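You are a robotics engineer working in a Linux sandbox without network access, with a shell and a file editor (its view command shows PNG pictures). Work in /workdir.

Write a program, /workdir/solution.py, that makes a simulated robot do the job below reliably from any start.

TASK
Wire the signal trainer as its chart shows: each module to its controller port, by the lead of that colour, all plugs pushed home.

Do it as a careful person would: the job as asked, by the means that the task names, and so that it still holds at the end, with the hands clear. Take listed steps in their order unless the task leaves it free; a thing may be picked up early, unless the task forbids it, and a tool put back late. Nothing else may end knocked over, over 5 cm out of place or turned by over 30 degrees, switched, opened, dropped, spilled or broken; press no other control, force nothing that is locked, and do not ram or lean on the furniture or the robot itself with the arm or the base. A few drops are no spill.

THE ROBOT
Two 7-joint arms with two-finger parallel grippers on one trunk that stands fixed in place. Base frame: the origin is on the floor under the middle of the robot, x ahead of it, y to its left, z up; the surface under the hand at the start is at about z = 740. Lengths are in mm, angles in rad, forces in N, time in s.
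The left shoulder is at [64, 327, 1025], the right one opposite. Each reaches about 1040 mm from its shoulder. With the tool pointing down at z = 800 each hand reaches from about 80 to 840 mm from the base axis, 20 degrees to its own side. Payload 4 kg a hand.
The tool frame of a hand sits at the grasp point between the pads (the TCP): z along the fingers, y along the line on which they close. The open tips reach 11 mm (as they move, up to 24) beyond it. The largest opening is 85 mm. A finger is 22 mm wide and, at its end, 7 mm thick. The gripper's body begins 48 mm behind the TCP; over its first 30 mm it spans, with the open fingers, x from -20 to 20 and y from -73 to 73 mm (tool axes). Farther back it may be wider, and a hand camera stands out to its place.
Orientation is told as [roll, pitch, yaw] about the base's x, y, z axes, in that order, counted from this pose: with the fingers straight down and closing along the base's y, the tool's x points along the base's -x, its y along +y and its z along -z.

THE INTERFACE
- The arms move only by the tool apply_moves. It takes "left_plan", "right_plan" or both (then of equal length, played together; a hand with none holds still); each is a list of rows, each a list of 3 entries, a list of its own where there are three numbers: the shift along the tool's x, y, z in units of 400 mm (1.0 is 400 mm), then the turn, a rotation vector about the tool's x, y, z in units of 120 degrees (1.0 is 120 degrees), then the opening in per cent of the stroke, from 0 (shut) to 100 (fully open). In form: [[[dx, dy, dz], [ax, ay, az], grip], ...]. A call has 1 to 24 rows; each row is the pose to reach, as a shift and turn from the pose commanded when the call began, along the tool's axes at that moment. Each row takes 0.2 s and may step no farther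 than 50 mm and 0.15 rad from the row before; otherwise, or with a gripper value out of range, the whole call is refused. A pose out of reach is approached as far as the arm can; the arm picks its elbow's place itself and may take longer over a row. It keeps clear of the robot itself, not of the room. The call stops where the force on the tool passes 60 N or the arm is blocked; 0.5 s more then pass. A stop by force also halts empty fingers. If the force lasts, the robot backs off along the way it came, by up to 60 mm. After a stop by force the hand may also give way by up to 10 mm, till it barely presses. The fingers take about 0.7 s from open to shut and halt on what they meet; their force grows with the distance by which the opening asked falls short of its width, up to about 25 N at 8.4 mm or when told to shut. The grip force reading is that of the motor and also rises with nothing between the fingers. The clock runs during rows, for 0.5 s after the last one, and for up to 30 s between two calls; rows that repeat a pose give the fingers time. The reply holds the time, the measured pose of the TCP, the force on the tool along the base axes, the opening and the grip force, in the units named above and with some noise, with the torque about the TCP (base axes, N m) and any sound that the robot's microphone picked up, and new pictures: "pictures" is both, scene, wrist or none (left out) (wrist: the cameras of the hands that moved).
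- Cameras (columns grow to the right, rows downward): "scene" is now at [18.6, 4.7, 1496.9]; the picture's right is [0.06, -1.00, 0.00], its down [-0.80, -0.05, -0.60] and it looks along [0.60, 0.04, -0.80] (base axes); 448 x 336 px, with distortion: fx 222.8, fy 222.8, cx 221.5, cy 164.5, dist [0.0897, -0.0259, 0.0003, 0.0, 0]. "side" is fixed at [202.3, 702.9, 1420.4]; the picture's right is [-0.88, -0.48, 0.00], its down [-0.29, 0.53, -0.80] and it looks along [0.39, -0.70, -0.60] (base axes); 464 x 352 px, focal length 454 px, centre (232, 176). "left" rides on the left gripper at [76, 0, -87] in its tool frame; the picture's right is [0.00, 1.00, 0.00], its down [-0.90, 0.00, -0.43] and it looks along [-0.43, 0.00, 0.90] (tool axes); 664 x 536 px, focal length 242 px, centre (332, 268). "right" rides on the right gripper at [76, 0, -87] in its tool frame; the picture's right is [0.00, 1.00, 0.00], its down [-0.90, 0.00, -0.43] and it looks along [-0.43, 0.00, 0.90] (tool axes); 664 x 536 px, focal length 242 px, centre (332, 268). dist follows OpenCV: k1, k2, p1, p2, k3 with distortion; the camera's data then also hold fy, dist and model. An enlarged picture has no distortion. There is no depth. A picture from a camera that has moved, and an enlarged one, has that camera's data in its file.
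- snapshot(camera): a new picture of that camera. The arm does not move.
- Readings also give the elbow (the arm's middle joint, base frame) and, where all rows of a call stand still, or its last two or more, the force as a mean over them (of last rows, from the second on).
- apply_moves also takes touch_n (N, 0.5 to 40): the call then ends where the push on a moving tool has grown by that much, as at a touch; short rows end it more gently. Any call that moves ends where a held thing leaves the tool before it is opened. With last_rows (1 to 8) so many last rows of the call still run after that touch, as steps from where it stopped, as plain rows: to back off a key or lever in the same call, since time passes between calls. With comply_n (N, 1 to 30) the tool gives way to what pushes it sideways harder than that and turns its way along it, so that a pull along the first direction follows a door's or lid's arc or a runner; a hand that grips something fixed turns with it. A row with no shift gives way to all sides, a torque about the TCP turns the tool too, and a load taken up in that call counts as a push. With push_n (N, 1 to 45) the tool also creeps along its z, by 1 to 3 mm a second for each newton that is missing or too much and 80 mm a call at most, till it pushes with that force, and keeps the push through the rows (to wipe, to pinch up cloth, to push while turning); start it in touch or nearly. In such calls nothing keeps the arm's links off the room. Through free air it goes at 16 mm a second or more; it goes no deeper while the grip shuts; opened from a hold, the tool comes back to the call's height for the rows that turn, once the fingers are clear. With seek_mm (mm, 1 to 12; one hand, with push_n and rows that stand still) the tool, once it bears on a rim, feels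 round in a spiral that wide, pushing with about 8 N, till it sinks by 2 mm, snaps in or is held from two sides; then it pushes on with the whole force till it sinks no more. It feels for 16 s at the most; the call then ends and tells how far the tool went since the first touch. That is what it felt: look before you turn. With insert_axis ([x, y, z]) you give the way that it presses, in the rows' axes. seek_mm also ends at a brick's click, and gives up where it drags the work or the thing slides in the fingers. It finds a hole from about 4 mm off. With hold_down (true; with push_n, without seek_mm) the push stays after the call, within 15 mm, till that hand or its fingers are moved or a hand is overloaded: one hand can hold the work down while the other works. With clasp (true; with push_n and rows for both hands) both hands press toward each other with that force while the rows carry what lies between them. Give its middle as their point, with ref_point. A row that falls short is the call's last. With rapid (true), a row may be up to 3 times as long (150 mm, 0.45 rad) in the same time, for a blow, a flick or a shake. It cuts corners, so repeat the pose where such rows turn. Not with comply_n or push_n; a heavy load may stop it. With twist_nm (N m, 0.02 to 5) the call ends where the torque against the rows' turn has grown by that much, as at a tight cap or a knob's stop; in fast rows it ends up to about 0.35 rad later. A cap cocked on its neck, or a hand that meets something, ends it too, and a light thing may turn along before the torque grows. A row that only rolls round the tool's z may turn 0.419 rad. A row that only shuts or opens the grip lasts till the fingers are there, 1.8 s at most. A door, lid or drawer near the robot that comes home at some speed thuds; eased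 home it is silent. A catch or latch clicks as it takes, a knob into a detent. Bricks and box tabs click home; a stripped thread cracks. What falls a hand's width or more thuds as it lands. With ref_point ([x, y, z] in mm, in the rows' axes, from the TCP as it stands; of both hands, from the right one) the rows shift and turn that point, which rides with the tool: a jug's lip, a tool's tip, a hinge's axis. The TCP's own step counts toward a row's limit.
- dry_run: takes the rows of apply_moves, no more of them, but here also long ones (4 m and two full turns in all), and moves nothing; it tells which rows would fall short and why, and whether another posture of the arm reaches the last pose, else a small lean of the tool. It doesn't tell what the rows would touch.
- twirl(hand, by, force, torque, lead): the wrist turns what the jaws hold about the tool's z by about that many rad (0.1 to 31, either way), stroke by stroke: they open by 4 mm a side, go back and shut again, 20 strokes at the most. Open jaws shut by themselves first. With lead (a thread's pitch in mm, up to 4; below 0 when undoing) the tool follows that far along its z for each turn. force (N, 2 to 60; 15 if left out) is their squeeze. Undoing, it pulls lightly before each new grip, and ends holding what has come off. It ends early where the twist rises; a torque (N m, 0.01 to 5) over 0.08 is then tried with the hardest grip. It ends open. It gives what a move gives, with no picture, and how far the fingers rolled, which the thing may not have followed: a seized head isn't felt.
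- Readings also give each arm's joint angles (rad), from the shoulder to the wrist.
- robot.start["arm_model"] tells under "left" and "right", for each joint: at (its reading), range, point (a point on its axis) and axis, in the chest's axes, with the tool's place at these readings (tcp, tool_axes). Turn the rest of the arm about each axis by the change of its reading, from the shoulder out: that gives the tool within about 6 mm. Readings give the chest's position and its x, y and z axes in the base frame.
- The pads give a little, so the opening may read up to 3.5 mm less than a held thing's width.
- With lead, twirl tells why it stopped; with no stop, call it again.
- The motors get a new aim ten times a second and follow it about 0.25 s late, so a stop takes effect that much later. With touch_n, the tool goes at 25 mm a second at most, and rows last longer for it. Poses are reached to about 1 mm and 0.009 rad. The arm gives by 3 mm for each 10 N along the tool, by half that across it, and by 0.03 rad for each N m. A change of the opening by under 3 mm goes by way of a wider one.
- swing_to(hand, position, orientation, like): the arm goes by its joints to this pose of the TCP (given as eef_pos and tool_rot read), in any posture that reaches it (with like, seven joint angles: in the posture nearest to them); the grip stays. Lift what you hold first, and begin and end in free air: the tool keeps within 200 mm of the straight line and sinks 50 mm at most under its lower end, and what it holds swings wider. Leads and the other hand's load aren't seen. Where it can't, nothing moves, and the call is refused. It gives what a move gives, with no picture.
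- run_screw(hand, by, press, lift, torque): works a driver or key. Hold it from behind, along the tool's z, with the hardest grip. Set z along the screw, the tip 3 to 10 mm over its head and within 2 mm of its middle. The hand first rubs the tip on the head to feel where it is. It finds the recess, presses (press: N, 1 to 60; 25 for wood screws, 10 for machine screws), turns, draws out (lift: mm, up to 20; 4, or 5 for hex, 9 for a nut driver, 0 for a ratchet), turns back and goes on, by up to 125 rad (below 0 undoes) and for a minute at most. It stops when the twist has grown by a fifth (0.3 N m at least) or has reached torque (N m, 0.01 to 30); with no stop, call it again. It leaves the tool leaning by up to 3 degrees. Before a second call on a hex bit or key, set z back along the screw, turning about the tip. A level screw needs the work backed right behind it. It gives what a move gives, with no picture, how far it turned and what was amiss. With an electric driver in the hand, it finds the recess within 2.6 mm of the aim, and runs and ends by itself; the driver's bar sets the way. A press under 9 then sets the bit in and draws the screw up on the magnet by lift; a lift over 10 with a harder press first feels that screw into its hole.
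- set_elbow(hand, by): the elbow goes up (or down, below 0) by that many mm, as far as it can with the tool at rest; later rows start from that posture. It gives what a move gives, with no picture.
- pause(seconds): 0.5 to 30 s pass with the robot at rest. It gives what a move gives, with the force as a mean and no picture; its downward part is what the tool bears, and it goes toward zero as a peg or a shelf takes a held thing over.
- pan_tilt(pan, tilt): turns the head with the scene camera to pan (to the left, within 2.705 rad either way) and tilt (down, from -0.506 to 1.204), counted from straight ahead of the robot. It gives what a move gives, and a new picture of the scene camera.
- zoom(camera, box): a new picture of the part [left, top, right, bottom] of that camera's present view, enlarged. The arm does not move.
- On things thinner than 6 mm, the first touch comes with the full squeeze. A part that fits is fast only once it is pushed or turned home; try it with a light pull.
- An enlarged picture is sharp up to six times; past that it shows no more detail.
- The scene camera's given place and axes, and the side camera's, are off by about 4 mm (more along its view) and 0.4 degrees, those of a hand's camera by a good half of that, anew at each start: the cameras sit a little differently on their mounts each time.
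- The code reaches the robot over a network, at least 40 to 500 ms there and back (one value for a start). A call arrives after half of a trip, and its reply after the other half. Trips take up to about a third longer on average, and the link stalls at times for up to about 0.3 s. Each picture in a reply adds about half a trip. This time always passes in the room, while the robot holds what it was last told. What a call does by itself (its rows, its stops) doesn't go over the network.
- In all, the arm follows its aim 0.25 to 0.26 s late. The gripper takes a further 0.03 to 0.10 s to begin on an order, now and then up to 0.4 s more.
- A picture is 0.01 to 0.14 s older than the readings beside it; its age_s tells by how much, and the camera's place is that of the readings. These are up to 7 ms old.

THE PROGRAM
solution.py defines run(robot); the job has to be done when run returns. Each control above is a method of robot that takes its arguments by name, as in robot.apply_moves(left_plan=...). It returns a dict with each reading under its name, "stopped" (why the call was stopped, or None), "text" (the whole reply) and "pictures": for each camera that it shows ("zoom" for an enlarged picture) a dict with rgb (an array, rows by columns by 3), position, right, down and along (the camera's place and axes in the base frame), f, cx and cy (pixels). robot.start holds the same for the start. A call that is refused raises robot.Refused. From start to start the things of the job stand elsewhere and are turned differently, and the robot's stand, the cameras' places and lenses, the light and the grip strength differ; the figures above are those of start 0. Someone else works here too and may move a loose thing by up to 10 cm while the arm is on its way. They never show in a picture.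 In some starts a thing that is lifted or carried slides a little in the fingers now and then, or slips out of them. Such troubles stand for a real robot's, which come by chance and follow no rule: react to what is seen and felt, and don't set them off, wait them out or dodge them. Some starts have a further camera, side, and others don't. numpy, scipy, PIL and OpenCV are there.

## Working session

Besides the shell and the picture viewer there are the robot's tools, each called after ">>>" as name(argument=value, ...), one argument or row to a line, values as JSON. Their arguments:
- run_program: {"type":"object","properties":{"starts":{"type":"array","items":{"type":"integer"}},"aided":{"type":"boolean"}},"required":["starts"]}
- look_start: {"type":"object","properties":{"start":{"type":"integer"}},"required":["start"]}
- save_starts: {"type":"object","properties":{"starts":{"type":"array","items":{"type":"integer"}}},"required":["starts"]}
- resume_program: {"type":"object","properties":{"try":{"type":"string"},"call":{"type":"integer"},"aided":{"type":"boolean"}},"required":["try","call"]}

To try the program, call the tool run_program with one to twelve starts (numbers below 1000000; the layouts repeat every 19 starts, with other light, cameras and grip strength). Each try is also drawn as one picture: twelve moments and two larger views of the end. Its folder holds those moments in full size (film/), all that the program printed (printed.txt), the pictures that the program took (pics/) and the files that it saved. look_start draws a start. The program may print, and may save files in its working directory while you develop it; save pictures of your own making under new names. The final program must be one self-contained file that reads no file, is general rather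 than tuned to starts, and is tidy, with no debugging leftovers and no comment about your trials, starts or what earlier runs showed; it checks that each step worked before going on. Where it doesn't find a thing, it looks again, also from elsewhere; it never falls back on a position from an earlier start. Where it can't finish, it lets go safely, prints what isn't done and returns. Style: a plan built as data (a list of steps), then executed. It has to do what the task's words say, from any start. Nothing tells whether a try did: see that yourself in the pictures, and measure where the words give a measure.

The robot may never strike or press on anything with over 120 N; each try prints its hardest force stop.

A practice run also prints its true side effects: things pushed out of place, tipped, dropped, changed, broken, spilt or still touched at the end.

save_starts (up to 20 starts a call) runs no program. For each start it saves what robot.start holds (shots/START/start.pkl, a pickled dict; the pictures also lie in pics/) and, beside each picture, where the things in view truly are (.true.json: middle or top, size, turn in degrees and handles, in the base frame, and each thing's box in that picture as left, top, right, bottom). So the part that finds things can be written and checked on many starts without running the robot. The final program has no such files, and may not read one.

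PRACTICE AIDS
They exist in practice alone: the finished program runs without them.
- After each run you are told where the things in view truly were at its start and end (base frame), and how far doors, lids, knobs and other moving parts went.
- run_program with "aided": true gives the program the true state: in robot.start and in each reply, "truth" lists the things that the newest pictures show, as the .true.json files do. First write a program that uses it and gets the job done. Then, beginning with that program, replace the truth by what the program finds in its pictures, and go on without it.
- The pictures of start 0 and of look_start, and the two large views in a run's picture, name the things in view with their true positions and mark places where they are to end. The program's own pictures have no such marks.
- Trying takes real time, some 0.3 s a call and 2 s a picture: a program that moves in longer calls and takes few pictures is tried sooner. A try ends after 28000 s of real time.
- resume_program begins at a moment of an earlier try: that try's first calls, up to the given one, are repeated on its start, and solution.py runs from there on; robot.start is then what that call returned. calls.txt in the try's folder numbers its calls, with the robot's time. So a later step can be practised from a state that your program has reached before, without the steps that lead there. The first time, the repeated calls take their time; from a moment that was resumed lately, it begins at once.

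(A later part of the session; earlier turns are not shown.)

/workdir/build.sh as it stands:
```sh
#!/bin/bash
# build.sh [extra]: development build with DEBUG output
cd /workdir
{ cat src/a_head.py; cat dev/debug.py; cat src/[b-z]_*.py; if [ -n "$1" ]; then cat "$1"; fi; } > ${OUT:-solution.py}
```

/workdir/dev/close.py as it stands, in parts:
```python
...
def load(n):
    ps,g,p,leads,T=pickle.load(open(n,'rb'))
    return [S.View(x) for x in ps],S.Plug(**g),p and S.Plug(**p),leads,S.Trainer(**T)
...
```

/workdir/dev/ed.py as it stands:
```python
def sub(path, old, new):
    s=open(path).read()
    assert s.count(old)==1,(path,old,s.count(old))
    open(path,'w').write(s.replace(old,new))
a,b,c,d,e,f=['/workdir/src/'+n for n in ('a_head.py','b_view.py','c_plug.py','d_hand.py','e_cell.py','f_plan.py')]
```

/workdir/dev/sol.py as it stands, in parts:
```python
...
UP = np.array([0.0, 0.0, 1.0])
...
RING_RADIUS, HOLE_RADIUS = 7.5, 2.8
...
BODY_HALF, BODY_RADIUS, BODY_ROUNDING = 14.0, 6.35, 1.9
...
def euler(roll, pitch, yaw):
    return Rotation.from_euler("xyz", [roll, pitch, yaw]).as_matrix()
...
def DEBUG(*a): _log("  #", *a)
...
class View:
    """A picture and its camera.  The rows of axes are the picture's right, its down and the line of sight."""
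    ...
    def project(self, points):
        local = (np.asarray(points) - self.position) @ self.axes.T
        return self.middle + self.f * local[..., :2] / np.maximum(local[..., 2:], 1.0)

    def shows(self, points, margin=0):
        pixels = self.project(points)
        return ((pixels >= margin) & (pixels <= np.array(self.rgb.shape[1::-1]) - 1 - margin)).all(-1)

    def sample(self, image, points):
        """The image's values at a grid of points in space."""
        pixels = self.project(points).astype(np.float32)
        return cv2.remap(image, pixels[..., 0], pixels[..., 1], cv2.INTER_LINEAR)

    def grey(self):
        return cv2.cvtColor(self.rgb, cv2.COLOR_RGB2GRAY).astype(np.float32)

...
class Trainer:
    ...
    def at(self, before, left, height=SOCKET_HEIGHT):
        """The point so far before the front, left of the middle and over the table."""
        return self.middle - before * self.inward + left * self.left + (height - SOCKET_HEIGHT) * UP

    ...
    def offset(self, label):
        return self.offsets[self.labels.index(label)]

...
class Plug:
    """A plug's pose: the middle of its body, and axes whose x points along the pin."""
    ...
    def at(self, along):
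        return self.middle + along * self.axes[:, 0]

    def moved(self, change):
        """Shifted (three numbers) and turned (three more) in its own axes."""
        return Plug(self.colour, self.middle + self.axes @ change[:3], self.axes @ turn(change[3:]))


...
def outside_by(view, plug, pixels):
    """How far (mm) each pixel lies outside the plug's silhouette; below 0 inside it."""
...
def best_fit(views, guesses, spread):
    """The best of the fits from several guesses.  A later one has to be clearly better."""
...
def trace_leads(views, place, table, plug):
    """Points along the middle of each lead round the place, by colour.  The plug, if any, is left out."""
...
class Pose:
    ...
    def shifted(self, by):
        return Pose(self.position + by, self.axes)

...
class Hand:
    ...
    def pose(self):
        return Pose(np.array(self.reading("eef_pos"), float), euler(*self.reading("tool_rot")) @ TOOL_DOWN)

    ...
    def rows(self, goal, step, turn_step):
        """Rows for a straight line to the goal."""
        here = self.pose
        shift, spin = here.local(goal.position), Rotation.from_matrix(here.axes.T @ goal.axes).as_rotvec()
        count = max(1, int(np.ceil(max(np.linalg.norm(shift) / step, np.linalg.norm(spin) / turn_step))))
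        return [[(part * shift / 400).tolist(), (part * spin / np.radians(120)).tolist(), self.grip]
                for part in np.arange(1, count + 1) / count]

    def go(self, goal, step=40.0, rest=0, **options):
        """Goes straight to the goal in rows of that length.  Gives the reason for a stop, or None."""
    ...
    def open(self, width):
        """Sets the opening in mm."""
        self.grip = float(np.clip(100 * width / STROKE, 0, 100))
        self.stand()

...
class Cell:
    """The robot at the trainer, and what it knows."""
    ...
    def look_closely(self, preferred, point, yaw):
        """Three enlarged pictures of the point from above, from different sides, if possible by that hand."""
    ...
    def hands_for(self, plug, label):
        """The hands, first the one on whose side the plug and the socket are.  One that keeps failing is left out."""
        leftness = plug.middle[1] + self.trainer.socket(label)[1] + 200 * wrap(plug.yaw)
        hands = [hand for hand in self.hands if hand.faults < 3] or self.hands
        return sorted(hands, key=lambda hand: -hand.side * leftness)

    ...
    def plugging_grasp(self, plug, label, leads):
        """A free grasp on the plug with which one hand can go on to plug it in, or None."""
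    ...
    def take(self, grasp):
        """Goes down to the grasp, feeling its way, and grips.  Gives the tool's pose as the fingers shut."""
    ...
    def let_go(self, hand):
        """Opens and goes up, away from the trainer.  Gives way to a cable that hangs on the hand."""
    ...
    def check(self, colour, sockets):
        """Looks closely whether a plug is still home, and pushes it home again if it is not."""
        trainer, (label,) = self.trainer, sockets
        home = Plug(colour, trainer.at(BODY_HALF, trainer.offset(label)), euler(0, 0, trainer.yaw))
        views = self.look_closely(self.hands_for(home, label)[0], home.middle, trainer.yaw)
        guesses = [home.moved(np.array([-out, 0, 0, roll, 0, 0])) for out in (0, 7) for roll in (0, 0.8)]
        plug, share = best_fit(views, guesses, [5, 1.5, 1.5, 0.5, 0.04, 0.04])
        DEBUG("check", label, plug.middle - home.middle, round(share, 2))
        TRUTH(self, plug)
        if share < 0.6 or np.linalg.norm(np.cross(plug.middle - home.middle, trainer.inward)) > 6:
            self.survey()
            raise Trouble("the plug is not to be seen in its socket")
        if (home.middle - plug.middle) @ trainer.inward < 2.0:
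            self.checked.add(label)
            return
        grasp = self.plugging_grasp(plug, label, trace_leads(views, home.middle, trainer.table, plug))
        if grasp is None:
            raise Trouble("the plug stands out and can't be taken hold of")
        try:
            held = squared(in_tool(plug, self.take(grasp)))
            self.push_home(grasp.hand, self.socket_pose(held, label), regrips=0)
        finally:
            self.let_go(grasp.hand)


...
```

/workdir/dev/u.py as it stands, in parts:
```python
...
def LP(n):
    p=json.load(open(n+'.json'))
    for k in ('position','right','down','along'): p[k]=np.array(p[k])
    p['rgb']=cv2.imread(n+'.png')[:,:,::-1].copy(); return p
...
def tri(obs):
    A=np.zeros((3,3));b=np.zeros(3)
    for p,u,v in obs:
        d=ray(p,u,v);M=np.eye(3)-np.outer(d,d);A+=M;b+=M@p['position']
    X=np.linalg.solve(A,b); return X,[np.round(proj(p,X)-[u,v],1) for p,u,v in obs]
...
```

View /workdir/v/m.png

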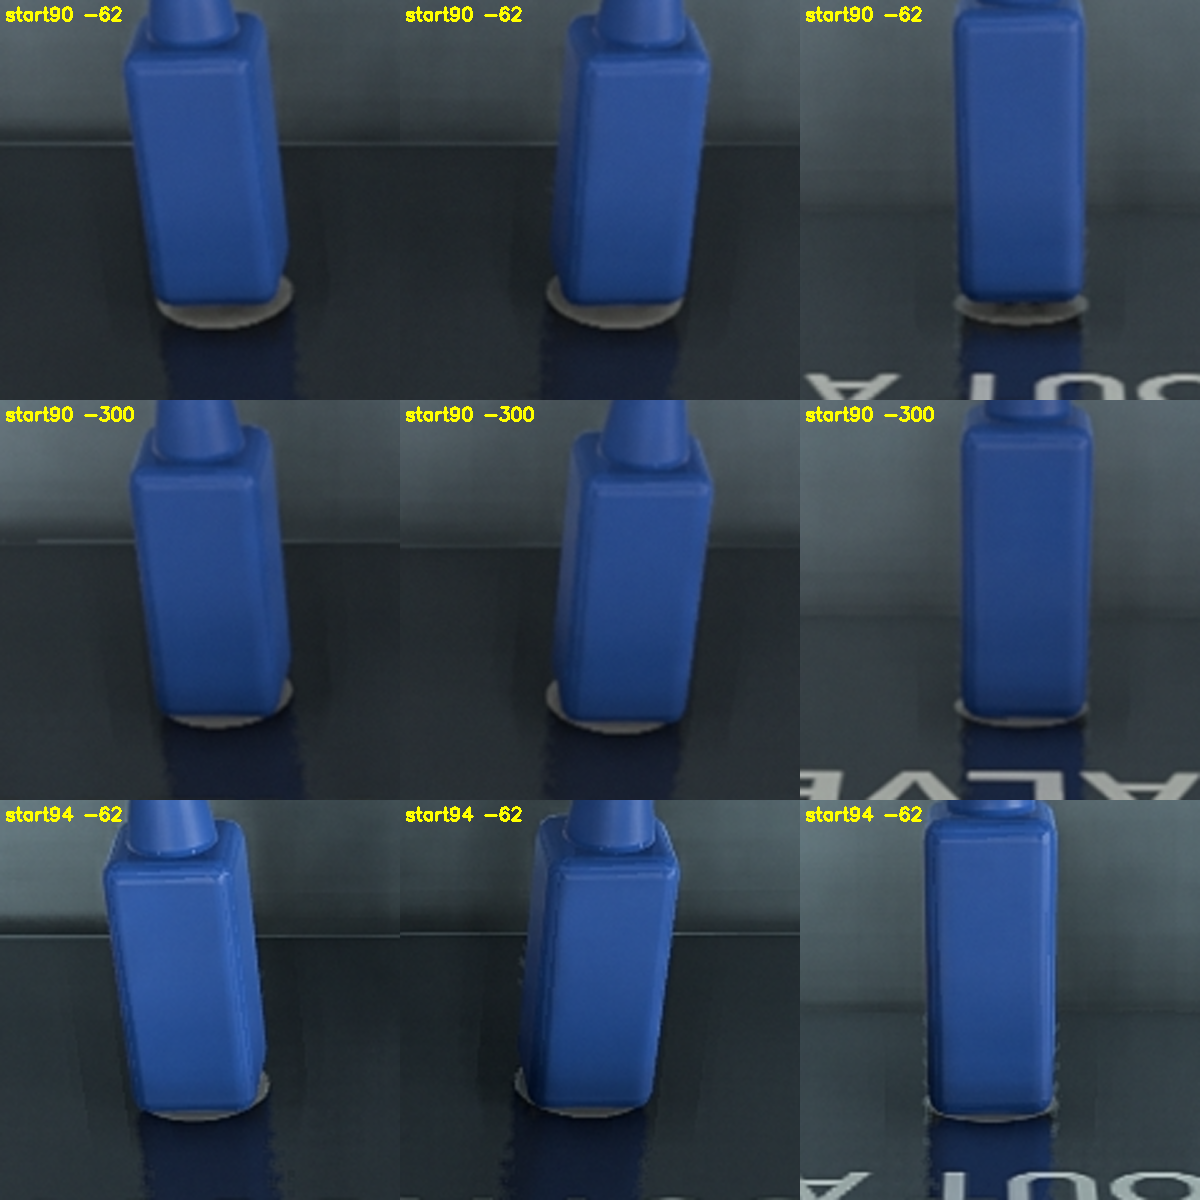

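```bash
cd /workdir && grep -n "^def \|^class \|    def " src/b_view.py | head -60 && sed -n '/^def find_ring/,/^def calibrate/p' src/b_view.py && sed -n '/^class View/,/^@dataclass/p' src/b_view.py | head -90 && sed -n 1,150p src/c_plug.py
```

```text
3:class View:
6:    def __init__(self, picture, mount=np.zeros(6)):
16:    def remount(self, mount):
22:    def depth(self, points):
25:    def project(self, points):
29:    def shows(self, points, margin=0):
33:    def sample(self, image, points):
38:    def grey(self):
41:    def mask(self, colour):
52:def grid(middle, across, down, half_width, half_height, step):
59:def ring_match(image, step, squash=1.0, extent=1.5 * RING_RADIUS):
70:def word_picture(word):
85:def read_words(patches, words):
105:def read_chart(view):
142:class Trainer:
150:    def inward(self):
154:    def left(self):
158:    def table(self):
161:    def at(self, before, left, height=SOCKET_HEIGHT):
165:    def local(self, points):
169:    def offset(self, label):
172:    def socket(self, label):
175:    def clearance(self, points):
185:def find_trainer(views):
208:def read_labels(trainer, views):
219:def find_ring(view, trainer, guess, reach, extent=1.5 * RING_RADIUS):
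234:def calibrate(trainer, views):
248:    def unpack(x):
252:    def misses(x):
def find_ring(view, trainer, guess, reach, extent=1.5 * RING_RADIUS):
    """The middle of the socket ring near the guess, on the trainer's front, or None."""
    step = 0.4
    points = grid(guess, -trainer.left, -UP, reach + 12, reach + 12, step)
    if not view.shows(guess, 8):
        return None
    score = ring_match(view.sample(view.grey(), points), step, extent=extent)
    score[np.linalg.norm(points - guess, axis=2) > reach] = 0
    if extent < 6: DEBUG("ring score", score.max())
    if score.max() < 0.8:
        return None
    weight = np.maximum(score - 0.9 * score.max(), 0)
    return np.tensordot(weight, points, 2) / weight.sum()


def calibrate(trainer, views):
class View:
    """A picture and its camera.  The rows of axes are the picture's right, its down and the line of sight."""

    def __init__(self, picture, mount=np.zeros(6)):
        self.rgb = picture["rgb"]
        self.f = picture["f"]
        self.middle = np.array([picture["cx"], picture["cy"]]) - 0.5
        self.given = (np.array(picture["position"], float),
                      np.array([picture["right"], picture["down"], picture["along"]], float))
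        self.remount(mount)
        self.masks = {}
        self.least_chroma = 0.09

    def remount(self, mount):
        """Corrects the camera's given place by a shift and a turn in its own axes."""
        position, axes = self.given
        self.position = position + mount[:3] @ axes
        self.axes = turn(mount[3:]) @ axes

    def depth(self, points):
        return (np.asarray(points) - self.position) @ self.axes[2]

    def project(self, points):
        local = (np.asarray(points) - self.position) @ self.axes.T
        return self.middle + self.f * local[..., :2] / np.maximum(local[..., 2:], 1.0)

    def shows(self, points, margin=0):
        pixels = self.project(points)
        return ((pixels >= margin) & (pixels <= np.array(self.rgb.shape[1::-1]) - 1 - margin)).all(-1)

    def sample(self, image, points):
        """The image's values at a grid of points in space."""
        pixels = self.project(points).astype(np.float32)
        return cv2.remap(image, pixels[..., 0], pixels[..., 1], cv2.INTER_LINEAR)

    def grey(self):
        return cv2.cvtColor(self.rgb, cv2.COLOR_RGB2GRAY).astype(np.float32)

    def mask(self, colour):
        """1 where the picture shows that lead colour, else 0."""
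        if not self.masks:
            smooth = cv2.GaussianBlur(self.rgb.astype(np.float32) / 255, (0, 0), 0.7)
            hue, saturation, value = cv2.split(cv2.cvtColor(smooth, cv2.COLOR_RGB2HSV))
            for name, (low, high, least) in COLOURS.items():
                vivid = (saturation > least) & (saturation * value > self.least_chroma)
                self.masks[name] = (vivid & ((hue - low) % 360 < high - low)).astype(np.float32)
        return self.masks[colour]


def grid(middle, across, down, half_width, half_height, step):
    """Points on a plane, laid out as a picture whose right is across."""
    columns = np.arange(-half_width, half_width + step / 2, step)[None, :, None]
    rows = np.arange(-half_height, half_height + step / 2, step)[:, None, None]
    return np.asarray(middle) + columns * np.asarray(across) + rows * np.asarray(down)


def ring_match(image, step, squash=1.0, extent=1.5 * RING_RADIUS):
    """How well each pixel of a flattened picture passes for the middle of a socket's ring, out to the extent."""
    reach = int(extent / step)
    y, x = np.mgrid[-reach:reach + 1, -reach:reach + 1] * step
    radius = np.hypot(x, y / squash)
    ring = cv2.GaussianBlur(((radius < RING_RADIUS) & (radius > HOLE_RADIUS)).astype(np.float32), (0, 0), 0.8 / step)
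    padded = cv2.copyMakeBorder(image, *[reach] * 4, cv2.BORDER_REPLICATE)
    contrast = cv2.matchTemplate(padded, (ring - ring.mean()) / (ring.var() * ring.size), cv2.TM_CCORR)
    return cv2.matchTemplate(padded, ring, cv2.TM_CCOEFF_NORMED) * (contrast > 20)


def word_picture(word):
    """The word in bold capitals, bright on dark, 40 pixels high."""
    parts = []
    for letter in word:
        width = {" ": 8, "I": 9, "M": 41, "O": 40, "A": 40, "V": 38, "L": 30, "E": 32, "P": 32}.get(letter, 35)
        glyph = np.zeros((140, 140), np.uint8)
        cv2.putText(glyph, letter, (20, 110), cv2.FONT_HERSHEY_SIMPLEX, 3.5, 255, 16)
        if letter != " ":
            x, y, w, h = cv2.boundingRect(glyph)
            glyph = glyph[y:y + h, x:x + w]
        gap = 2 if letter in "ALTV" else 4
        parts.append(np.pad(cv2.resize(glyph, (width, 40), interpolation=cv2.INTER_AREA), ((0, 0), (gap, gap))))
    return np.hstack(parts).astype(np.float32)


def read_words(patches, words):
    """Gives each patch (bright letters 11 to 24 pixels high) one of the words, or None where that is in doubt."""
    scores = np.zeros((len(patches), len(words)))
    for j, word in enumerate(words):
        picture = np.pad(word_picture(word), ((7, 7), (12, 12)))
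        for height, stretch in itertools.product(np.geomspace(11, 24, 10), np.geomspace(0.74, 1.12, 12)):
            template = cv2.resize(picture, None, fx=height * stretch / 40, fy=height / 40, interpolation=cv2.INTER_AREA)
            template = cv2.GaussianBlur(template, (0, 0), 1.0)
# ---------------------------------------------------------------- plugs and cables

@dataclass
class Plug:
    """A plug's pose: the middle of its body, and axes whose x points along the pin."""
    colour: str
    middle: np.ndarray
    axes: np.ndarray

    @property
    def yaw(self):
        return bearing(self.axes[:, 0])

    @property
    def pitch(self):
        """How far the pin points up."""
        return float(np.arcsin(self.axes[2, 0]))

    def at(self, along):
        return self.middle + along * self.axes[:, 0]

    def moved(self, change):
        """Shifted (three numbers) and turned (three more) in its own axes."""
        return Plug(self.colour, self.middle + self.axes @ change[:3], self.axes @ turn(change[3:]))


def plug_stencil(yaw):
    """Weights that a plug seen from above fits: 1 mm a pixel, x to the right and y downward."""
    y, x = np.mgrid[-34:35, -34:35]
    along, aside = x * np.cos(yaw) + y * np.sin(yaw), np.abs(y * np.cos(yaw) - x * np.sin(yaw))
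    body = (np.abs(along) < BODY_HALF - 1) & (aside < BODY_RADIUS - 1)
    boot = (along < -BODY_HALF) & (along > BOOT_END - 6) & (aside < 2.5)
    around = (along > BOOT_END) & (along < PIN_TIP) & (aside < 14) & (
        (along > BODY_HALF + 4) | (aside > np.where(along < -BODY_HALF - 5, 6, 10)))
    return (0.75 * body / body.sum() + 0.25 * boot / boot.sum() - 1.2 * around / around.sum()).astype(np.float32)


STENCILS = {yaw: plug_stencil(yaw) for yaw in np.radians(np.arange(-180, 180, 6))}


def spot_plugs(views, colour, points, allowed=True):
    """Rough poses of that colour's plugs on a level grid of points (1 mm apart, along x and y), best first."""
    seen = np.maximum(sum(view.shows(points) for view in views), 1).astype(np.float32)
    covers = {name: sum(view.sample(view.mask(name), points) for view in views) / seen for name in COLOURS}
    cover = covers.pop(colour)
    hidden = cv2.dilate(sum(covers.values()), np.ones((5, 5))) > 0.4
    bridged = cv2.morphologyEx(cover, cv2.MORPH_CLOSE, cv2.getStructuringElement(cv2.MORPH_ELLIPSE, (15, 15)))
    cover = np.pad(np.where(hidden, bridged, cover) * allowed, 46)
    bulk = cv2.blur(cover, (11, 11))
    found = []
    while bulk.max() > 0.5 and len(found) < 8:
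        row, column = np.unravel_index(bulk.argmax(), bulk.shape)
        row, column = np.clip([row, column], 46, np.array(bulk.shape) - 47)
        patch = cover[row - 46:row + 47, column - 46:column + 47]
        fits = {yaw: cv2.minMaxLoc(cv2.matchTemplate(patch, STENCILS[yaw], cv2.TM_CCORR)) for yaw in STENCILS}
        yaw = max(fits, key=lambda y: fits[y][1])
        _, score, _, (dx, dy) = fits[yaw]
        middle = points[row - 46, column - 46] + [dx - 12, dy - 12, 0]
        found.append((score, Plug(colour, middle, euler(0, 0, yaw))))
        cv2.circle(bulk, (int(column), int(row)), 14, 0, -1)
    plugs = []
    for score, plug in sorted(found, key=lambda f: -f[0]):
        if score > 0.5 and all(np.linalg.norm(plug.at(-5) - other.at(-5)) > 12
                               and not (np.linalg.norm(plug.middle - other.at(-8)) < 14) for other in plugs):
            plugs.append(plug)
            DEBUG2("spot", colour, round(score, 2), plug.middle[:2].round(), round(np.degrees(plug.yaw)))
    return plugs


def outline(view, colour):
    """Pixels on the edge of that colour, but not where another lead or the picture's border cuts it off."""
    mask = cv2.morphologyEx(view.mask(colour), cv2.MORPH_CLOSE, np.ones((3, 3)))
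    hidden = np.pad(sum(view.mask(other) for other in COLOURS if other != colour)[1:-1, 1:-1], 1, constant_values=1)
    hidden = cv2.dilate(hidden, np.ones((9, 9)))
    contours = cv2.findContours(mask.astype(np.uint8), cv2.RETR_EXTERNAL, cv2.CHAIN_APPROX_NONE)[0]
    pixels = np.concatenate([c[::2, 0] for c in contours if len(c) > 40] + [np.zeros((0, 2), int)])
    return pixels[hidden[pixels[:, 1], pixels[:, 0]] == 0].astype(float)


def outside_by(view, plug, pixels):
    """How far (mm) each pixel lies outside the plug's silhouette; below 0 inside it."""
    circle = np.linspace(0, 2 * np.pi, 24, endpoint=False)
    core = np.array([BODY_HALF, BODY_RADIUS, BODY_RADIUS]) - BODY_ROUNDING
    body = np.array(list(itertools.product((-1, 1), repeat=3))) * core
    boot = np.array([[x, r * np.cos(a), r * np.sin(a)]
                     for x, r in zip((-BODY_HALF, BOOT_END), BOOT_RADII) for a in circle[::2]])
    size = view.depth(plug.middle) / view.f
    distances = []
    for corners, radius in ((body, BODY_ROUNDING), (boot, 0.0)):
        corners = plug.middle + corners @ plug.axes.T
        flat = view.project(corners)
        hull = flat[cv2.convexHull(flat.astype(np.float32), returnPoints=False)[:, 0]]
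        edges = hull - np.roll(hull, 1, axis=0)
        angles = np.concatenate([circle, np.arctan2(-edges[:, 0], edges[:, 1])])
        normals = np.array([np.cos(angles), np.sin(angles)])
        support = (flat @ normals + (radius * view.f / view.depth(corners))[:, None]).max(0)
        distances.append((pixels @ normals - support).max(1))
    return (np.min(distances, axis=0) + 0.5) * size


def along_plug(view, plug, pixels):
    """Where along the plug's axis each pixel seems to lie."""
    end, middle = view.project([plug.at(BOOT_END), plug.middle])
    return BOOT_END * ((pixels - middle) @ (end - middle)) / ((end - middle) @ (end - middle))


def fit_plug(views, guess, spread):
    """Fits the plug to its outlines, leaving out the cable.  spread: how far off the guess may be.
    Gives the plug and the share of its outline that agrees."""
    outlines = [outline(view, guess.colour) for view in views]
    spread, x = np.array(spread), np.zeros(7)

    def misses(x, chosen):
        plug, swelling = guess.moved(x[:6] * spread), 0.15 * x[6]
        return np.concatenate([outside_by(view, plug, pixels) - swelling for view, pixels in zip(views, chosen)])

    def residuals(x, chosen):
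        errors = misses(x, chosen) / 0.25
        softened = errors / (1 + (errors / 1.5) ** 2) ** 0.25
        return np.concatenate([softened * np.sqrt(40 * len(views) / len(errors)), x])

    def within(reach):
        plug = guess.moved(x[:6] * spread)
        return [pixels[(np.abs(outside_by(view, plug, pixels)) < reach) & (along_plug(view, plug, pixels) > BOOT_END)]
                for view, pixels in zip(views, outlines)]

    for reach in (5.0, 2.5, 1.2):
        chosen = within(reach)
        if min(len(pixels) for pixels in chosen) < 20:
            return guess, 0.0
        x = least_squares(residuals, x, args=(chosen,), max_nfev=25, ftol=1e-4).x
    return guess.moved(x[:6] * spread), float(np.mean(np.abs(misses(x, within(4.0))) < 0.6))


def best_fit(views, guesses, spread):
    """The best of the fits from several guesses.  A later one has to be clearly better."""
    best = (guesses[0], 0.0)
    for guess in guesses:
        fit = fit_plug(views, guess, spread)
        if fit[1] > best[1] + 0.04:
            best = fit
        if best[1] > 0.95:
            break
    DEBUG("fit", best[0].middle, np.degrees(Rotation.from_matrix(best[0].axes).as_euler("xyz")).round(1), round(best[1], 2))
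    return best


def measure_plug(views, guess, table):
    """The pose of the plug near the guess from several close views, or None."""
    points = grid([*guess.middle[:2], table + BODY_RADIUS], [1, 0, 0], [0, 1, 0], 70, 70, 1.0)
```

```bash
cd /workdir && grep -h "# \(pushed\|eased\|sought\|regripped\)" runs/019_start14/log.txt | head -24 | cut -c1-150; cat dev/close.py | head -20
```

```text
  # pushed [-3.02 -0.75  0.19] [ 0.9  0.  -0.2] []
  # pushed [ 5.38 -0.15 -0.21] [-2.5   2.13  0.55] []
  # pushed [8.38 0.25 0.09] [-6.85  0.47  2.45] []
  # pushed [13.58  0.05  0.09] [-8.35  1.35  0.73] ['heard: snap']
  # pushed [13.88  0.15  0.19] [-12.21  -0.36   1.92] ['heard: snap']
  # pushed [13.88  0.05  0.19] [-12.57   0.7    2.1 ] ['heard: snap']
  # eased [13.78  0.15 -0.01] [-3.92  0.84 -0.52] ['heard: snap']
  # pushed [-3.46  0.47 -0.59] [-0.1 -1.   0.3] []
  # pushed [4.54 0.07 0.31] [-3.58 -0.34  3.05] []
  # pushed [8.14 0.17 0.21] [-6.32  0.4   4.24] []
  # pushed [13.14  0.07  0.51] [-7.85 -0.18  2.84] ['heard: snap']
  # pushed [13.94  0.07  0.51] [-12.58   0.73   4.18] ['heard: snap']
  # eased [13.84  0.17  0.41] [-4.18  0.34 -0.03] ['heard: snap']
  # pushed [-2.83  0.76 -0.49] [0.5 0.3 0.4] []
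  # pushed [ 0.97  1.06 -0.29] [-6.92 -1.98  2.24] []
  # pushed [ 7.57 -0.14  0.51] [-5.2  -2.81  2.45] []
  # pushed [11.97  0.26  0.21] [-8.28 -2.38  2.72] ['heard: snap']
  # pushed [13.67  0.26  0.51] [-13.06  -3.74   5.76] ['heard: snap']
  # eased [13.57  0.06  0.41] [-2.6   0.41 -0.74] ['heard: snap']
  # pushed [-3.12  0.55  0.12] [ 1.  -0.4 -0.3] []
  # pushed [3.48 0.25 1.12] [-4.01  0.41  2.62] []
  # pushed [7.18 0.25 1.02] [-6.35  0.31  3.56] []
  # pushed [12.88  0.05  1.32] [-9.16  0.22  2.96] ['heard: snap']
  # pushed [12.98  0.05  1.42] [-13.85   0.7    4.97] ['heard: snap']
from u import *
import sys,sol as S
def load(n):
    ps,g,p,leads,T=pickle.load(open(n,'rb'))
    return [S.View(x) for x in ps],S.Plug(**g),p and S.Plug(**p),leads,S.Trainer(**T)
if __name__=='__main__':
    ims=[]
    for n in sys.argv[1:]:
        vs,g,p,leads,T=load(n)
        im=vs[2].rgb.copy()
        for k,v in leads.items():
            for q,px in zip(v,vs[2].project(v)):
                z=int(np.clip((q[2]-740)*5,0,255)); cv2.circle(im,tuple(px.astype(int).tolist()),1,(z,0,255-z) if z>20 else (255,255,255),-1)
        if p:
            a,b=vs[2].project([p.at(-14),p.at(28)]).astype(int).tolist(); cv2.line(im,a,b,(0,255,255),1)
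        cv2.putText(im,n[5:],(5,20),0,.7,(255,255,255),2); ims.append(im)
    mont(ims,4,s=.6)
```

```bash
cd /workdir && ./py - <<'E'
from ed import *
sub(c,'''def measure_plug(views, guess, table):''','''def socket_gap(views, plug, trainer):
    """How far a plug stands out of its socket, told by the rim of the ring that shows over it, or None."""
    gaps, angles = np.arange(-1.5, 10, 0.1), np.linspace(0.2, np.pi - 0.2, 40)
    spokes = np.cos(angles)[:, None] * trainer.left + np.sin(angles)[:, None] * UP
    middles = plug.at(BODY_HALF) + gaps[:, None, None] * trainer.inward
    steps = []
    for view in views:
        rim = middles + RING_RADIUS * spokes
        inner, outer = (view.sample(view.grey(), rim + shift * trainer.inward) for shift in (-0.3, 0.3))
        shown = outside_by(view, plug, view.project(rim - 0.3 * trainer.inward).reshape(-1, 2)) > 0.2
        steps.append(((inner - outer) * shown.reshape(inner.shape)).mean(1))
    score = np.mean(steps, axis=0)
    DEBUG("gap", round(gaps[score.argmax()], 1), round(score.max(), 1))
    return float(gaps[score.argmax()]) if score.max() > 2 else None


def measure_plug(views, guess, table):''')
E
OUT=dev/sol.py ./build.sh; cat > dev/t12.py <<'E'
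from close import *
from multiprocessing import Pool
OFF={'VALVE':(-270,'blue'),'LAMP':(-180,'red'),'OUT B':(-84,'red'),'OUT A':(-32,'blue'),'IN B':(32,'green'),'IN A':(84,'yellow'),'SENSOR':(180,'yellow'),'BUTTON':(270,'green')}
T0=load('runs/019_start0/close01.pkl')[4]
def checks(d):
    ns=[n[:-5] for n in sorted(glob.glob(d+'/pics/*_zoom.json'),key=lambda n:int(os.path.basename(n).split('_')[0])) if json.load(open(n))['position'][2]<1400][-24:]
    for i,(lab,(o,col)) in enumerate(OFF.items()):
        ps=[LP(n) for n in ns[3*i:3*i+3]]
        X,_=tri([(p,p['rgb'].shape[1]/2,p['rgb'].shape[0]/2) for p in ps])
        yield lab,col,ps,X
def one(d):
    out=[]; cv2.setNumThreads(1)
    for lab,col,ps,X in checks(d):
        vs=[S.View(p) for p in ps]; home=S.Plug(col,X,np.eye(3))
        S.DEBUG=lambda *a:None
        pl,sh=S.best_fit(vs,[home.moved(np.array([-o,0,0,r,0,0])) for o in (0,7) for r in (0,0.8)],[5,1.5,1.5,0.5,0.04,0.04])
        out.append((d,lab,ps,pl,sh))
    return out
if __name__=='__main__':
    ds=[d for d in sorted(glob.glob('runs/*')) if re.search('0(14|16|18|19|20)_',d) and d!='runs/018_start60'] if (re:=__import__('re')) else 0
    with Pool(4) as P: R=sum(P.map(one,ds),[])
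    pickle.dump(R,open('/tmp/checks.pkl','wb'))
E
nproc; time OMP_NUM_THREADS=1 ./py dev/t12.py; cat > dev/t13.py <<'E'
from t12 import *
R=pickle.load(open('/tmp/checks.pkl','rb')); rows=[]
for d,lab,ps,pl,sh in R:
    log=[]; S.DEBUG=lambda *a:log.append(a)
    g=S.socket_gap([S.View(p) for p in ps],pl,T0)
    roll=np.degrees(S.Rotation.from_matrix(pl.axes).as_euler('xyz'))[0]
    rows.append((log[0][1],log[0][2],d[5:],lab,round(sh,2),round(roll)))
a=np.array([r[:2] for r in rows]); print(len(a),np.percentile(a[:,0],[0,1,5,25,50,75,95,99,100]),np.percentile(a[:,1],[0,1,5,25,50,75,95,99,100]))
s=sorted(rows)
for r in s[:4]+s[-12:]: print(r)
print(); [print(r) for r in sorted(rows,key=lambda r:r[1])[:8]]
pickle.dump(rows,open('/tmp/rows.pkl','wb'))
E
./py dev/t13.py | sed 's/np.float[0-9]*//g'
```

```text
2
Still running in the background as job /tmp/bash_jobs.1000/88a6556cbb8c (pid 7444).
```

```bash
cat /tmp/bash_jobs.1000/88a6556cbb8c/stdout /tmp/bash_jobs.1000/88a6556cbb8c/stderr
```

```text
2
424 [-1.   -0.9  -0.6  -0.4  -0.2  -0.1   0.1   1.15  9.8 ] [ 4.7   7.02  9.32 13.9  17.5  21.4  29.2  35.99 42.8 ]
((-1.0), (4.7), '018_start63', 'IN A', 0.91, 2)
((-1.0), (7.0), '018_start68', 'IN A', 0.86, 2)
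((-1.0), (8.1), '018_start63', 'SENSOR', 0.89, 2)
((-1.0), (11.1), '014_start29', 'IN A', 0.88, -1)
((0.2), (22.3), '018_start62', 'BUTTON', 0.95, 1)
((0.2), (22.3), '020_start79', 'OUT A', 0.82, 1)
((0.2), (28.6), '019_start60', 'OUT A', 0.94, 2)
((0.2), (29.4), '014_start27', 'VALVE', 0.94, 25)
((0.2), (35.3), '014_start29', 'OUT A', 0.84, -1)
((0.3), (5.6), '020_start93', 'OUT B', 0.81, -1)
((0.3), (23.3), '018_start59', 'OUT A', 0.86, 1)
((1.4), (36.2), '020_start90', 'OUT A', 0.95, -1)
((7.2), (6.9), '018_start63', 'OUT A', 0.87, -1)
((9.3), (7.1), '018_start61', 'SENSOR', 0.86, 1)
((9.7), (10.5), '018_start63', 'VALVE', 0.85, 0)
((9.8), (8.0), '014_start29', 'VALVE', 0.81, 0)

((-1.0), (4.7), '018_start63', 'IN A', 0.91, 2)
((0.3), (5.6), '020_start93', 'OUT B', 0.81, -1)
((7.2), (6.9), '018_start63', 'OUT A', 0.87, -1)
((-0.6), (7.0), '014_start29', 'OUT B', 0.87, 0)
((-1.0), (7.0), '018_start68', 'IN A', 0.86, 2)
((9.3), (7.1), '018_start61', 'SENSOR', 0.86, 1)
((-0.1), (7.2), '020_start96', 'IN A', 0.89, 44)
((-0.5), (7.5), '016_start36', 'SENSOR', 0.9, -1)

real	13m17.657s
user	19m49.129s
sys	0m24.211s
```

```bash
cd /workdir && ./py - <<'E'
from ed import *
sub(c,'''    """How far a plug stands out of its socket, told by the rim of the ring that shows over it, or None."""
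    gaps, angles = np.arange(-1.5, 10, 0.1), np.linspace(0.2, np.pi - 0.2, 40)
''','''    """The small gap between a plug and its socket, told by the ring's rim that shows over it.  0 if none shows."""
    gaps, angles = np.arange(-1.5, 3.5, 0.1), np.linspace(0.2, np.pi - 0.2, 40)
''')
sub(c,'''    return float(gaps[score.argmax()]) if score.max() > 2 else None''','''    return float(gaps[score.argmax()]) if score.max() > 4 else 0.0''')
sub(e,'''        if (home.middle - plug.middle) @ trainer.inward < 2.0:
''','''        if (home.middle - plug.middle) @ trainer.inward < 2.0 and socket_gap(views, plug, trainer) < 0.7:
''')
E
OUT=dev/sol.py ./build.sh; ./py dev/t13.py | sed 's/np.float[0-9]*//g' | sed -n '1p;12,18p'
cat > dev/x_pull.py <<'E'
_check = Cell.check
def _k(self, colour, sockets):
    if not hasattr(self, "pulled"):
        self.pulled, self.rng = set(), np.random.default_rng(int(abs(self.robot.start["left_eef_pos"][0]) * 10))
    (label,), trainer = sockets, self.trainer
    if label not in self.pulled:
        self.pulled.add(label)
        home = Plug(colour, trainer.at(BODY_HALF, trainer.offset(label)), euler(0, 0, trainer.yaw))
        views = self.look_closely(self.hands_for(home, label)[0], home.middle, trainer.yaw)
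        plug, share = best_fit(views, [home.moved(np.array([0, 0, 0, roll, 0, 0])) for roll in (0, 0.8)], [5, 1.5, 1.5, 0.5, 0.04, 0.04])
        grasp = self.plugging_grasp(plug, label, trace_leads(views, home.middle, trainer.table, plug))
        DEBUG("PULL", label, grasp is not None)
        if grasp:
            try:
                self.take(grasp)
                hand, by = grasp.hand, self.rng.uniform(0.9, 3.5)
                p0 = hand.pose.position
                self.sounds.clear()
                for _ in range(14):
                    out = (p0 - hand.pose.position) @ trainer.inward
                    if out > by: break
                    hand.go(hand.pose.shifted(-1.6 * trainer.inward), 1.0, rest=1)
                    DEBUG("PULLED", round((p0 - hand.pose.position) @ trainer.inward, 1), hand.force, self.sounds)
            finally:
                self.let_go(grasp.hand)
    _check(self, colour, sockets)
Cell.check = _k
E
./build.sh dev/x_pull.py
```

```text
424 [-1.  -1.  -0.6 -0.4 -0.2 -0.1  0.1  0.2  1.4] [ 3.5   6.92  9.13 13.9  17.5  21.4  29.2  35.99 42.8 ]
((0.2), (28.6), '019_start60', 'OUT A', 0.94, 2)
((0.2), (29.4), '014_start27', 'VALVE', 0.94, 25)
((0.2), (35.3), '014_start29', 'OUT A', 0.84, -1)
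((0.3), (5.6), '020_start93', 'OUT B', 0.81, -1)
((0.3), (23.3), '018_start59', 'OUT A', 0.86, 1)
((1.4), (36.2), '020_start90', 'OUT A', 0.95, -1)
```

>>> run_program(
  starts=[90,93,95,60],
)

```text
start 90: the program ran to its end; ended at 1541 s after 878 calls; force stops 0; side effects: none; picture: runs/021_start90/film.png
truly, at the start (base frame, mm): blue lead middle [387.0, 283.0, 743.0]; blue plug middle [493.0, 311.0, 746.0], turned -100.0 degrees; blue plug middle [478.0, 222.0, 746.0], turned -100.0 degrees; green lead middle [370.0, 55.0, 743.0]; green plug middle [479.0, 65.0, 746.0], turned -109.0 degrees; green plug middle [451.0, -20.0, 746.0], turned -109.0 degrees; red lead middle [330.0, -101.0, 743.0]; red plug middle [440.0, -97.0, 746.0], turned -112.0 degrees; red plug middle [406.0, -181.0, 746.0], turned -112.0 degrees; yellow lead middle [394.0, -310.0, 743.0]; yellow plug middle [481.0, -243.0, 746.0], turned -77.0 degrees; yellow plug middle [502.0, -331.0, 746.0], turned -77.0 degrees
truly, at the end (base frame, mm): blue lead middle [459.0, -181.0, 772.0]; blue plug middle [538.0, -63.0, 785.0], turned -88.0 degrees; blue plug middle [538.0, -300.0, 785.0], turned -91.0 degrees; green lead middle [461.0, 122.0, 767.0]; green plug middle [538.0, 240.0, 785.0], turned -90.0 degrees; green plug middle [538.0, 2.0, 785.0], turned -91.0 degrees; red lead middle [441.0, -162.0, 763.0]; red plug middle [538.0, -114.0, 785.0], turned -90.0 degrees; red plug middle [538.0, -210.0, 785.0], turned -90.0 degrees; yellow lead middle [441.0, 102.0, 763.0]; yellow plug middle [538.0, 150.0, 785.0], turned -90.0 degrees; yellow plug middle [538.0, 54.0, 785.0], turned -90.0 degrees; folded orange t-shirt middle [474.0, 578.0, 769.0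], turned -89.0 degrees; folded orange t-shirt middle [481.0, 581.0, 749.0], turned -91.0 degrees; turret middle [550.0, -700.0, 775.0], turned -90.0 degrees; elbow housing middle [650.0, -697.0, 785.0], turned -90.0 degrees
all leads are connected and all plugs are home

start 93: the program ran to its end; ended at 1933 s after 876 calls; force stops 0; side effects: none; picture: runs/021_start93/film.png
truly, at the start (base frame, mm): blue lead middle [258.0, 114.0, 743.0]; blue plug middle [364.0, 141.0, 746.0], turned -100.0 degrees; blue plug middle [349.0, 52.0, 746.0], turned -100.0 degrees; green lead middle [241.0, -19.0, 743.0]; green plug middle [351.0, -14.0, 746.0], turned -112.0 degrees; green plug middle [318.0, -97.0, 746.0], turned -112.0 degrees; red lead middle [324.0, -63.0, 744.0]; red plug middle [437.0, -69.0, 746.0], turned -122.0 degrees; red plug middle [389.0, -146.0, 746.0], turned -122.0 degrees; yellow lead middle [337.0, -263.0, 743.0]; yellow plug middle [445.0, -243.0, 746.0], turned -104.0 degrees; yellow plug middle [424.0, -330.0, 746.0], turned -104.0 degrees
truly, at the end (base frame, mm): blue lead middle [409.0, -182.0, 772.0]; blue plug middle [488.0, -62.0, 785.0], turned -89.0 degrees; blue plug middle [488.0, -300.0, 785.0], turned -90.0 degrees; green lead middle [412.0, 124.0, 780.0]; green plug middle [488.0, 2.0, 785.0], turned -90.0 degrees; green plug middle [488.0, 240.0, 785.0], turned 90.0 degrees; red lead middle [393.0, -171.0, 763.0]; red plug middle [488.0, -114.0, 785.0], turned -90.0 degrees; red plug middle [488.0, -210.0, 785.0], turned -90.0 degrees; yellow lead middle [391.0, 103.0, 762.0]; yellow plug middle [488.0, 150.0, 785.0], turned -90.0 degrees; yellow plug middle [488.0, 54.0, 785.0],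 turned -90.0 degrees; folded orange t-shirt middle [423.0, 578.0, 769.0], turned -89.0 degrees; folded orange t-shirt middle [430.0, 581.0, 749.0], turned -91.0 degrees; turret middle [500.0, -700.0, 775.0], turned -90.0 degrees; elbow housing middle [600.0, -697.0, 785.0], turned -90.0 degrees
all leads are connected and all plugs are home

start 95: the program ran to its end; ended at 1899 s after 1019 calls; force stops 0; side effects: none; picture: runs/021_start95/film.png
truly, at the start (base frame, mm): blue lead middle [419.0, 191.0, 743.0]; blue plug middle [511.0, 250.0, 746.0], turned -81.0 degrees; blue plug middle [525.0, 161.0, 746.0], turned -81.0 degrees; green lead middle [470.0, 5.0, 746.0]; green plug middle [535.0, 78.0, 747.0], turned -76.0 degrees; green plug middle [592.0, -2.0, 746.0], turned -74.0 degrees; red lead middle [464.0, 7.0, 743.0]; red plug middle [569.0, 41.0, 746.0], turned -97.0 degrees; red plug middle [558.0, -48.0, 746.0], turned -96.0 degrees; yellow lead middle [454.0, -195.0, 743.0]; yellow plug middle [545.0, -134.0, 746.0], turned -81.0 degrees; yellow plug middle [560.0, -223.0, 746.0], turned -81.0 degrees
truly, at the end (base frame, mm): blue lead middle [563.0, -84.0, 771.0]; blue plug middle [638.0, -200.0, 785.0], turned 141.0 degrees; blue plug middle [638.0, 38.0, 785.0], turned -90.0 degrees; green lead middle [563.0, 225.0, 776.0]; green plug middle [638.0, 102.0, 785.0], turned -90.0 degrees; green plug middle [638.0, 340.0, 785.0], turned 90.0 degrees; red lead middle [541.0, -61.0, 764.0]; red plug middle [638.0, -14.0, 785.0], turned -90.0 degrees; red plug middle [638.0, -110.0, 785.0], turned -90.0 degrees; yellow lead middle [544.0, 196.0, 772.0]; yellow plug middle [638.0, 154.0, 785.0], turned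 -161.0 degrees; yellow plug middle [638.0, 250.0, 785.0], turned -90.0 degrees; folded orange t-shirt middle [574.0, 678.0, 769.0], turned -89.0 degrees; folded orange t-shirt middle [581.0, 681.0, 749.0], turned -91.0 degrees; turret middle [650.0, -600.0, 775.0], turned -90.0 degrees
all leads are connected and all plugs are home

start 60: the program ran to its end; ended at 1594 s after 874 calls; force stops 0; side effects: none; picture: runs/021_start60/film.png
truly, at the start (base frame, mm): blue lead middle [320.0, 304.0, 743.0]; blue plug middle [395.0, 383.0, 746.0], turned -68.0 degrees; blue plug middle [430.0, 300.0, 746.0], turned -68.0 degrees; green lead middle [303.0, 184.0, 743.0]; green plug middle [412.0, 189.0, 746.0], turned -112.0 degrees; green plug middle [379.0, 105.0, 746.0], turned -112.0 degrees; red lead middle [269.0, -95.0, 744.0]; red plug middle [329.0, -3.0, 746.0], turned -55.0 degrees; red plug middle [379.0, -77.0, 747.0], turned -58.0 degrees; yellow lead middle [362.0, -102.0, 743.0]; yellow plug middle [463.0, -58.0, 746.0], turned -91.0 degrees; yellow plug middle [462.0, -148.0, 746.0], turned -89.0 degrees; folded orange t-shirt middle [424.0, 678.0, 769.0], turned -89.0 degrees; folded orange t-shirt middle [431.0, 681.0, 749.0], turned -91.0 degrees
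truly, at the end (base frame, mm): blue lead middle [409.0, -79.0, 772.0]; blue plug middle [488.0, 38.0, 785.0], turned -90.0 degrees; blue plug middle [488.0, -199.0, 785.0], turned -91.0 degrees; green lead middle [411.0, 221.0, 764.0]; green plug middle [488.0, 340.0, 785.0], turned -89.0 degrees; green plug middle [488.0, 102.0, 785.0], turned -91.0 degrees; red lead middle [391.0, -62.0, 763.0]; red plug middle [488.0, -14.0, 785.0], turned -90.0 degrees; red plug middle [488.0, -110.0, 785.0], turned -90.0 degrees; yellow lead middle [392.0, 197.0, 771.0]; yellow plug middle [488.0, 154.0, 785.0], turned 90.0 degrees; yellow plug middle [488.0, 250.0, 785.0], turned -90.0 degrees; folded orange t-shirt middle [424.0, 678.0, 769.0], turned -89.0 degrees; turret middle [500.0, -600.0, 775.0], turned -90.0 degrees; folded orange t-shirt middle [431.0, 681.0, 749.0], turned -91.0 degrees; elbow housing middle [600.0, -597.0, 785.0], turned -90.0 degrees
all leads are connected and all plugs are home
```

```bash
cd /workdir; ./py - <<'E'
import re,glob
for d in sorted(glob.glob('runs/021*')):
    out=[];cur=None
    for l in open(d+'/log.txt'):
        if '# PULL ' in l: cur=[l.strip()[7:]]; out.append(cur); last=None
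        elif cur is None: continue
        elif '# PULLED' in l:
            m=re.search(r'PULLED (\S+) \[ *(\S+)',l); 
            if last is None: cur.append(''); last=len(cur)-1
            cur[last]='pulled %s %sN %s'%(m.group(1),m.group(2),'POP' if 'pop' in l else '')
        elif '# check' in l: cur.append('x'+re.search(r'\[ *(\S+)',l).group(1))
        elif '# gap' in l: cur.append('gap'+l.split()[2])
        elif '# eased' in l: cur.append('PUSH'+('(snap)' if 'snap' in l else ''))
        elif 'TROUBLE' in l: cur.append(l.strip())
    print(d); [print('  ',' '.join(c)) for c in out]
E
```

```text
runs/021_start60
   VALVE True pulled 8.3 2.3N  x-8.39 PUSH x-0.7 gap0.1
   LAMP True pulled 2.6 8.5N  x-2.35 PUSH x0.05 gap-0.4
   OUT B True pulled 2.5 7.2N  x-2.37 PUSH x-0.22 gap-0.2
   OUT A True pulled 2.5 7.4N  x-1.85 gap2.3 PUSH x0.34 gap-0.1
   IN B True pulled 2.1 7.9N  x-1.8 gap1.8 PUSH x0.17 gap0.0
   IN A True pulled 2.6 7.6N  x-2.17 PUSH x0.52 gap-0.1
   SENSOR True pulled 2.8 7.3N  x-2.79 PUSH x0.35 gap0.0
   BUTTON True pulled 7.6 2.3N  x-7.75 PUSH x-0.18 gap0.1
runs/021_start90
   VALVE True pulled 2.6 6.5N  x-2.7 PUSH x-0. gap0.0
   LAMP True pulled 3.4 7.4N  x-4.09 PUSH x0.1 gap-0.1
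   OUT B True pulled 2.0 7.9N  x-2.2 PUSH x-0.17 gap-0.2
   OUT A True pulled 8.1 3.N  x-8.36 PUSH x-0.6 gap0.3
   IN B True pulled 2.1 8.8N  x-2.42 PUSH x-0.03 gap0.1
   IN A True pulled 4.0 8.4N  x-4.06 PUSH x0.21 gap-0.3
   SENSOR True pulled 3.4 8.6N  x-3.32 PUSH x0.25 gap-0.3
   BUTTON True pulled 3.3 7.5N  x-3.46 PUSH x-0.1 gap0.0
runs/021_start93
   VALVE True pulled 2.9 7.N  x-3.06 PUSH x-0.1 gap-0.3
   LAMP True pulled 1.2 7.3N  x-1.57 gap0.9 PUSH x-0.03 gap-0.3
   OUT B True pulled 3.3 8.1N  x-3.72 PUSH x0.28 gap-0.2
   OUT A True pulled 1.7 7.9N  x-1.77 gap1.4 PUSH x-0.46 gap-0.1
   IN B True pulled 2.1 7.9N  x-1.66 gap2.0 PUSH x0.58 gap0.0
   IN A True pulled 7.1 2.1N  x-6.9 PUSH x0.7 gap-0.2
   SENSOR True pulled 2.7 8.2N  x-2.5 PUSH x0.68 gap-0.6
   BUTTON True pulled 3.5 7.7N  x-3.59 PUSH x0.34 gap0.1
runs/021_start95
   VALVE True pulled 8.0 2.9N  x-8.14 PUSH x-4.45 PUSH
   LAMP True pulled 3.0 7.9N  x-3.49 PUSH x0.14 gap-0.2
   OUT B True pulled 7.2 2.7N  x-7.68 PUSH x-0.08 gap-0.2
   OUT A True pulled 3.1 8.N  x-2.36 PUSH x0.41 gap-0.1
   IN B True pulled 7.0 3.1N  x-6.43 PUSH x-4.92 PUSH
   IN A True pulled 2.3 7.7N  x-1.56 gap2.0 PUSH x1.08 gap-0.3
   SENSOR True pulled 2.0 8.2N  x-1.57 gap1.7 PUSH x0.59 gap-0.3
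   BUTTON True pulled 3.0 6.9N  x-2.42 PUSH x0.35 gap-0.1 x-0.41 gap0.0 x-3. PUSH x0.33 gap-0.1
```

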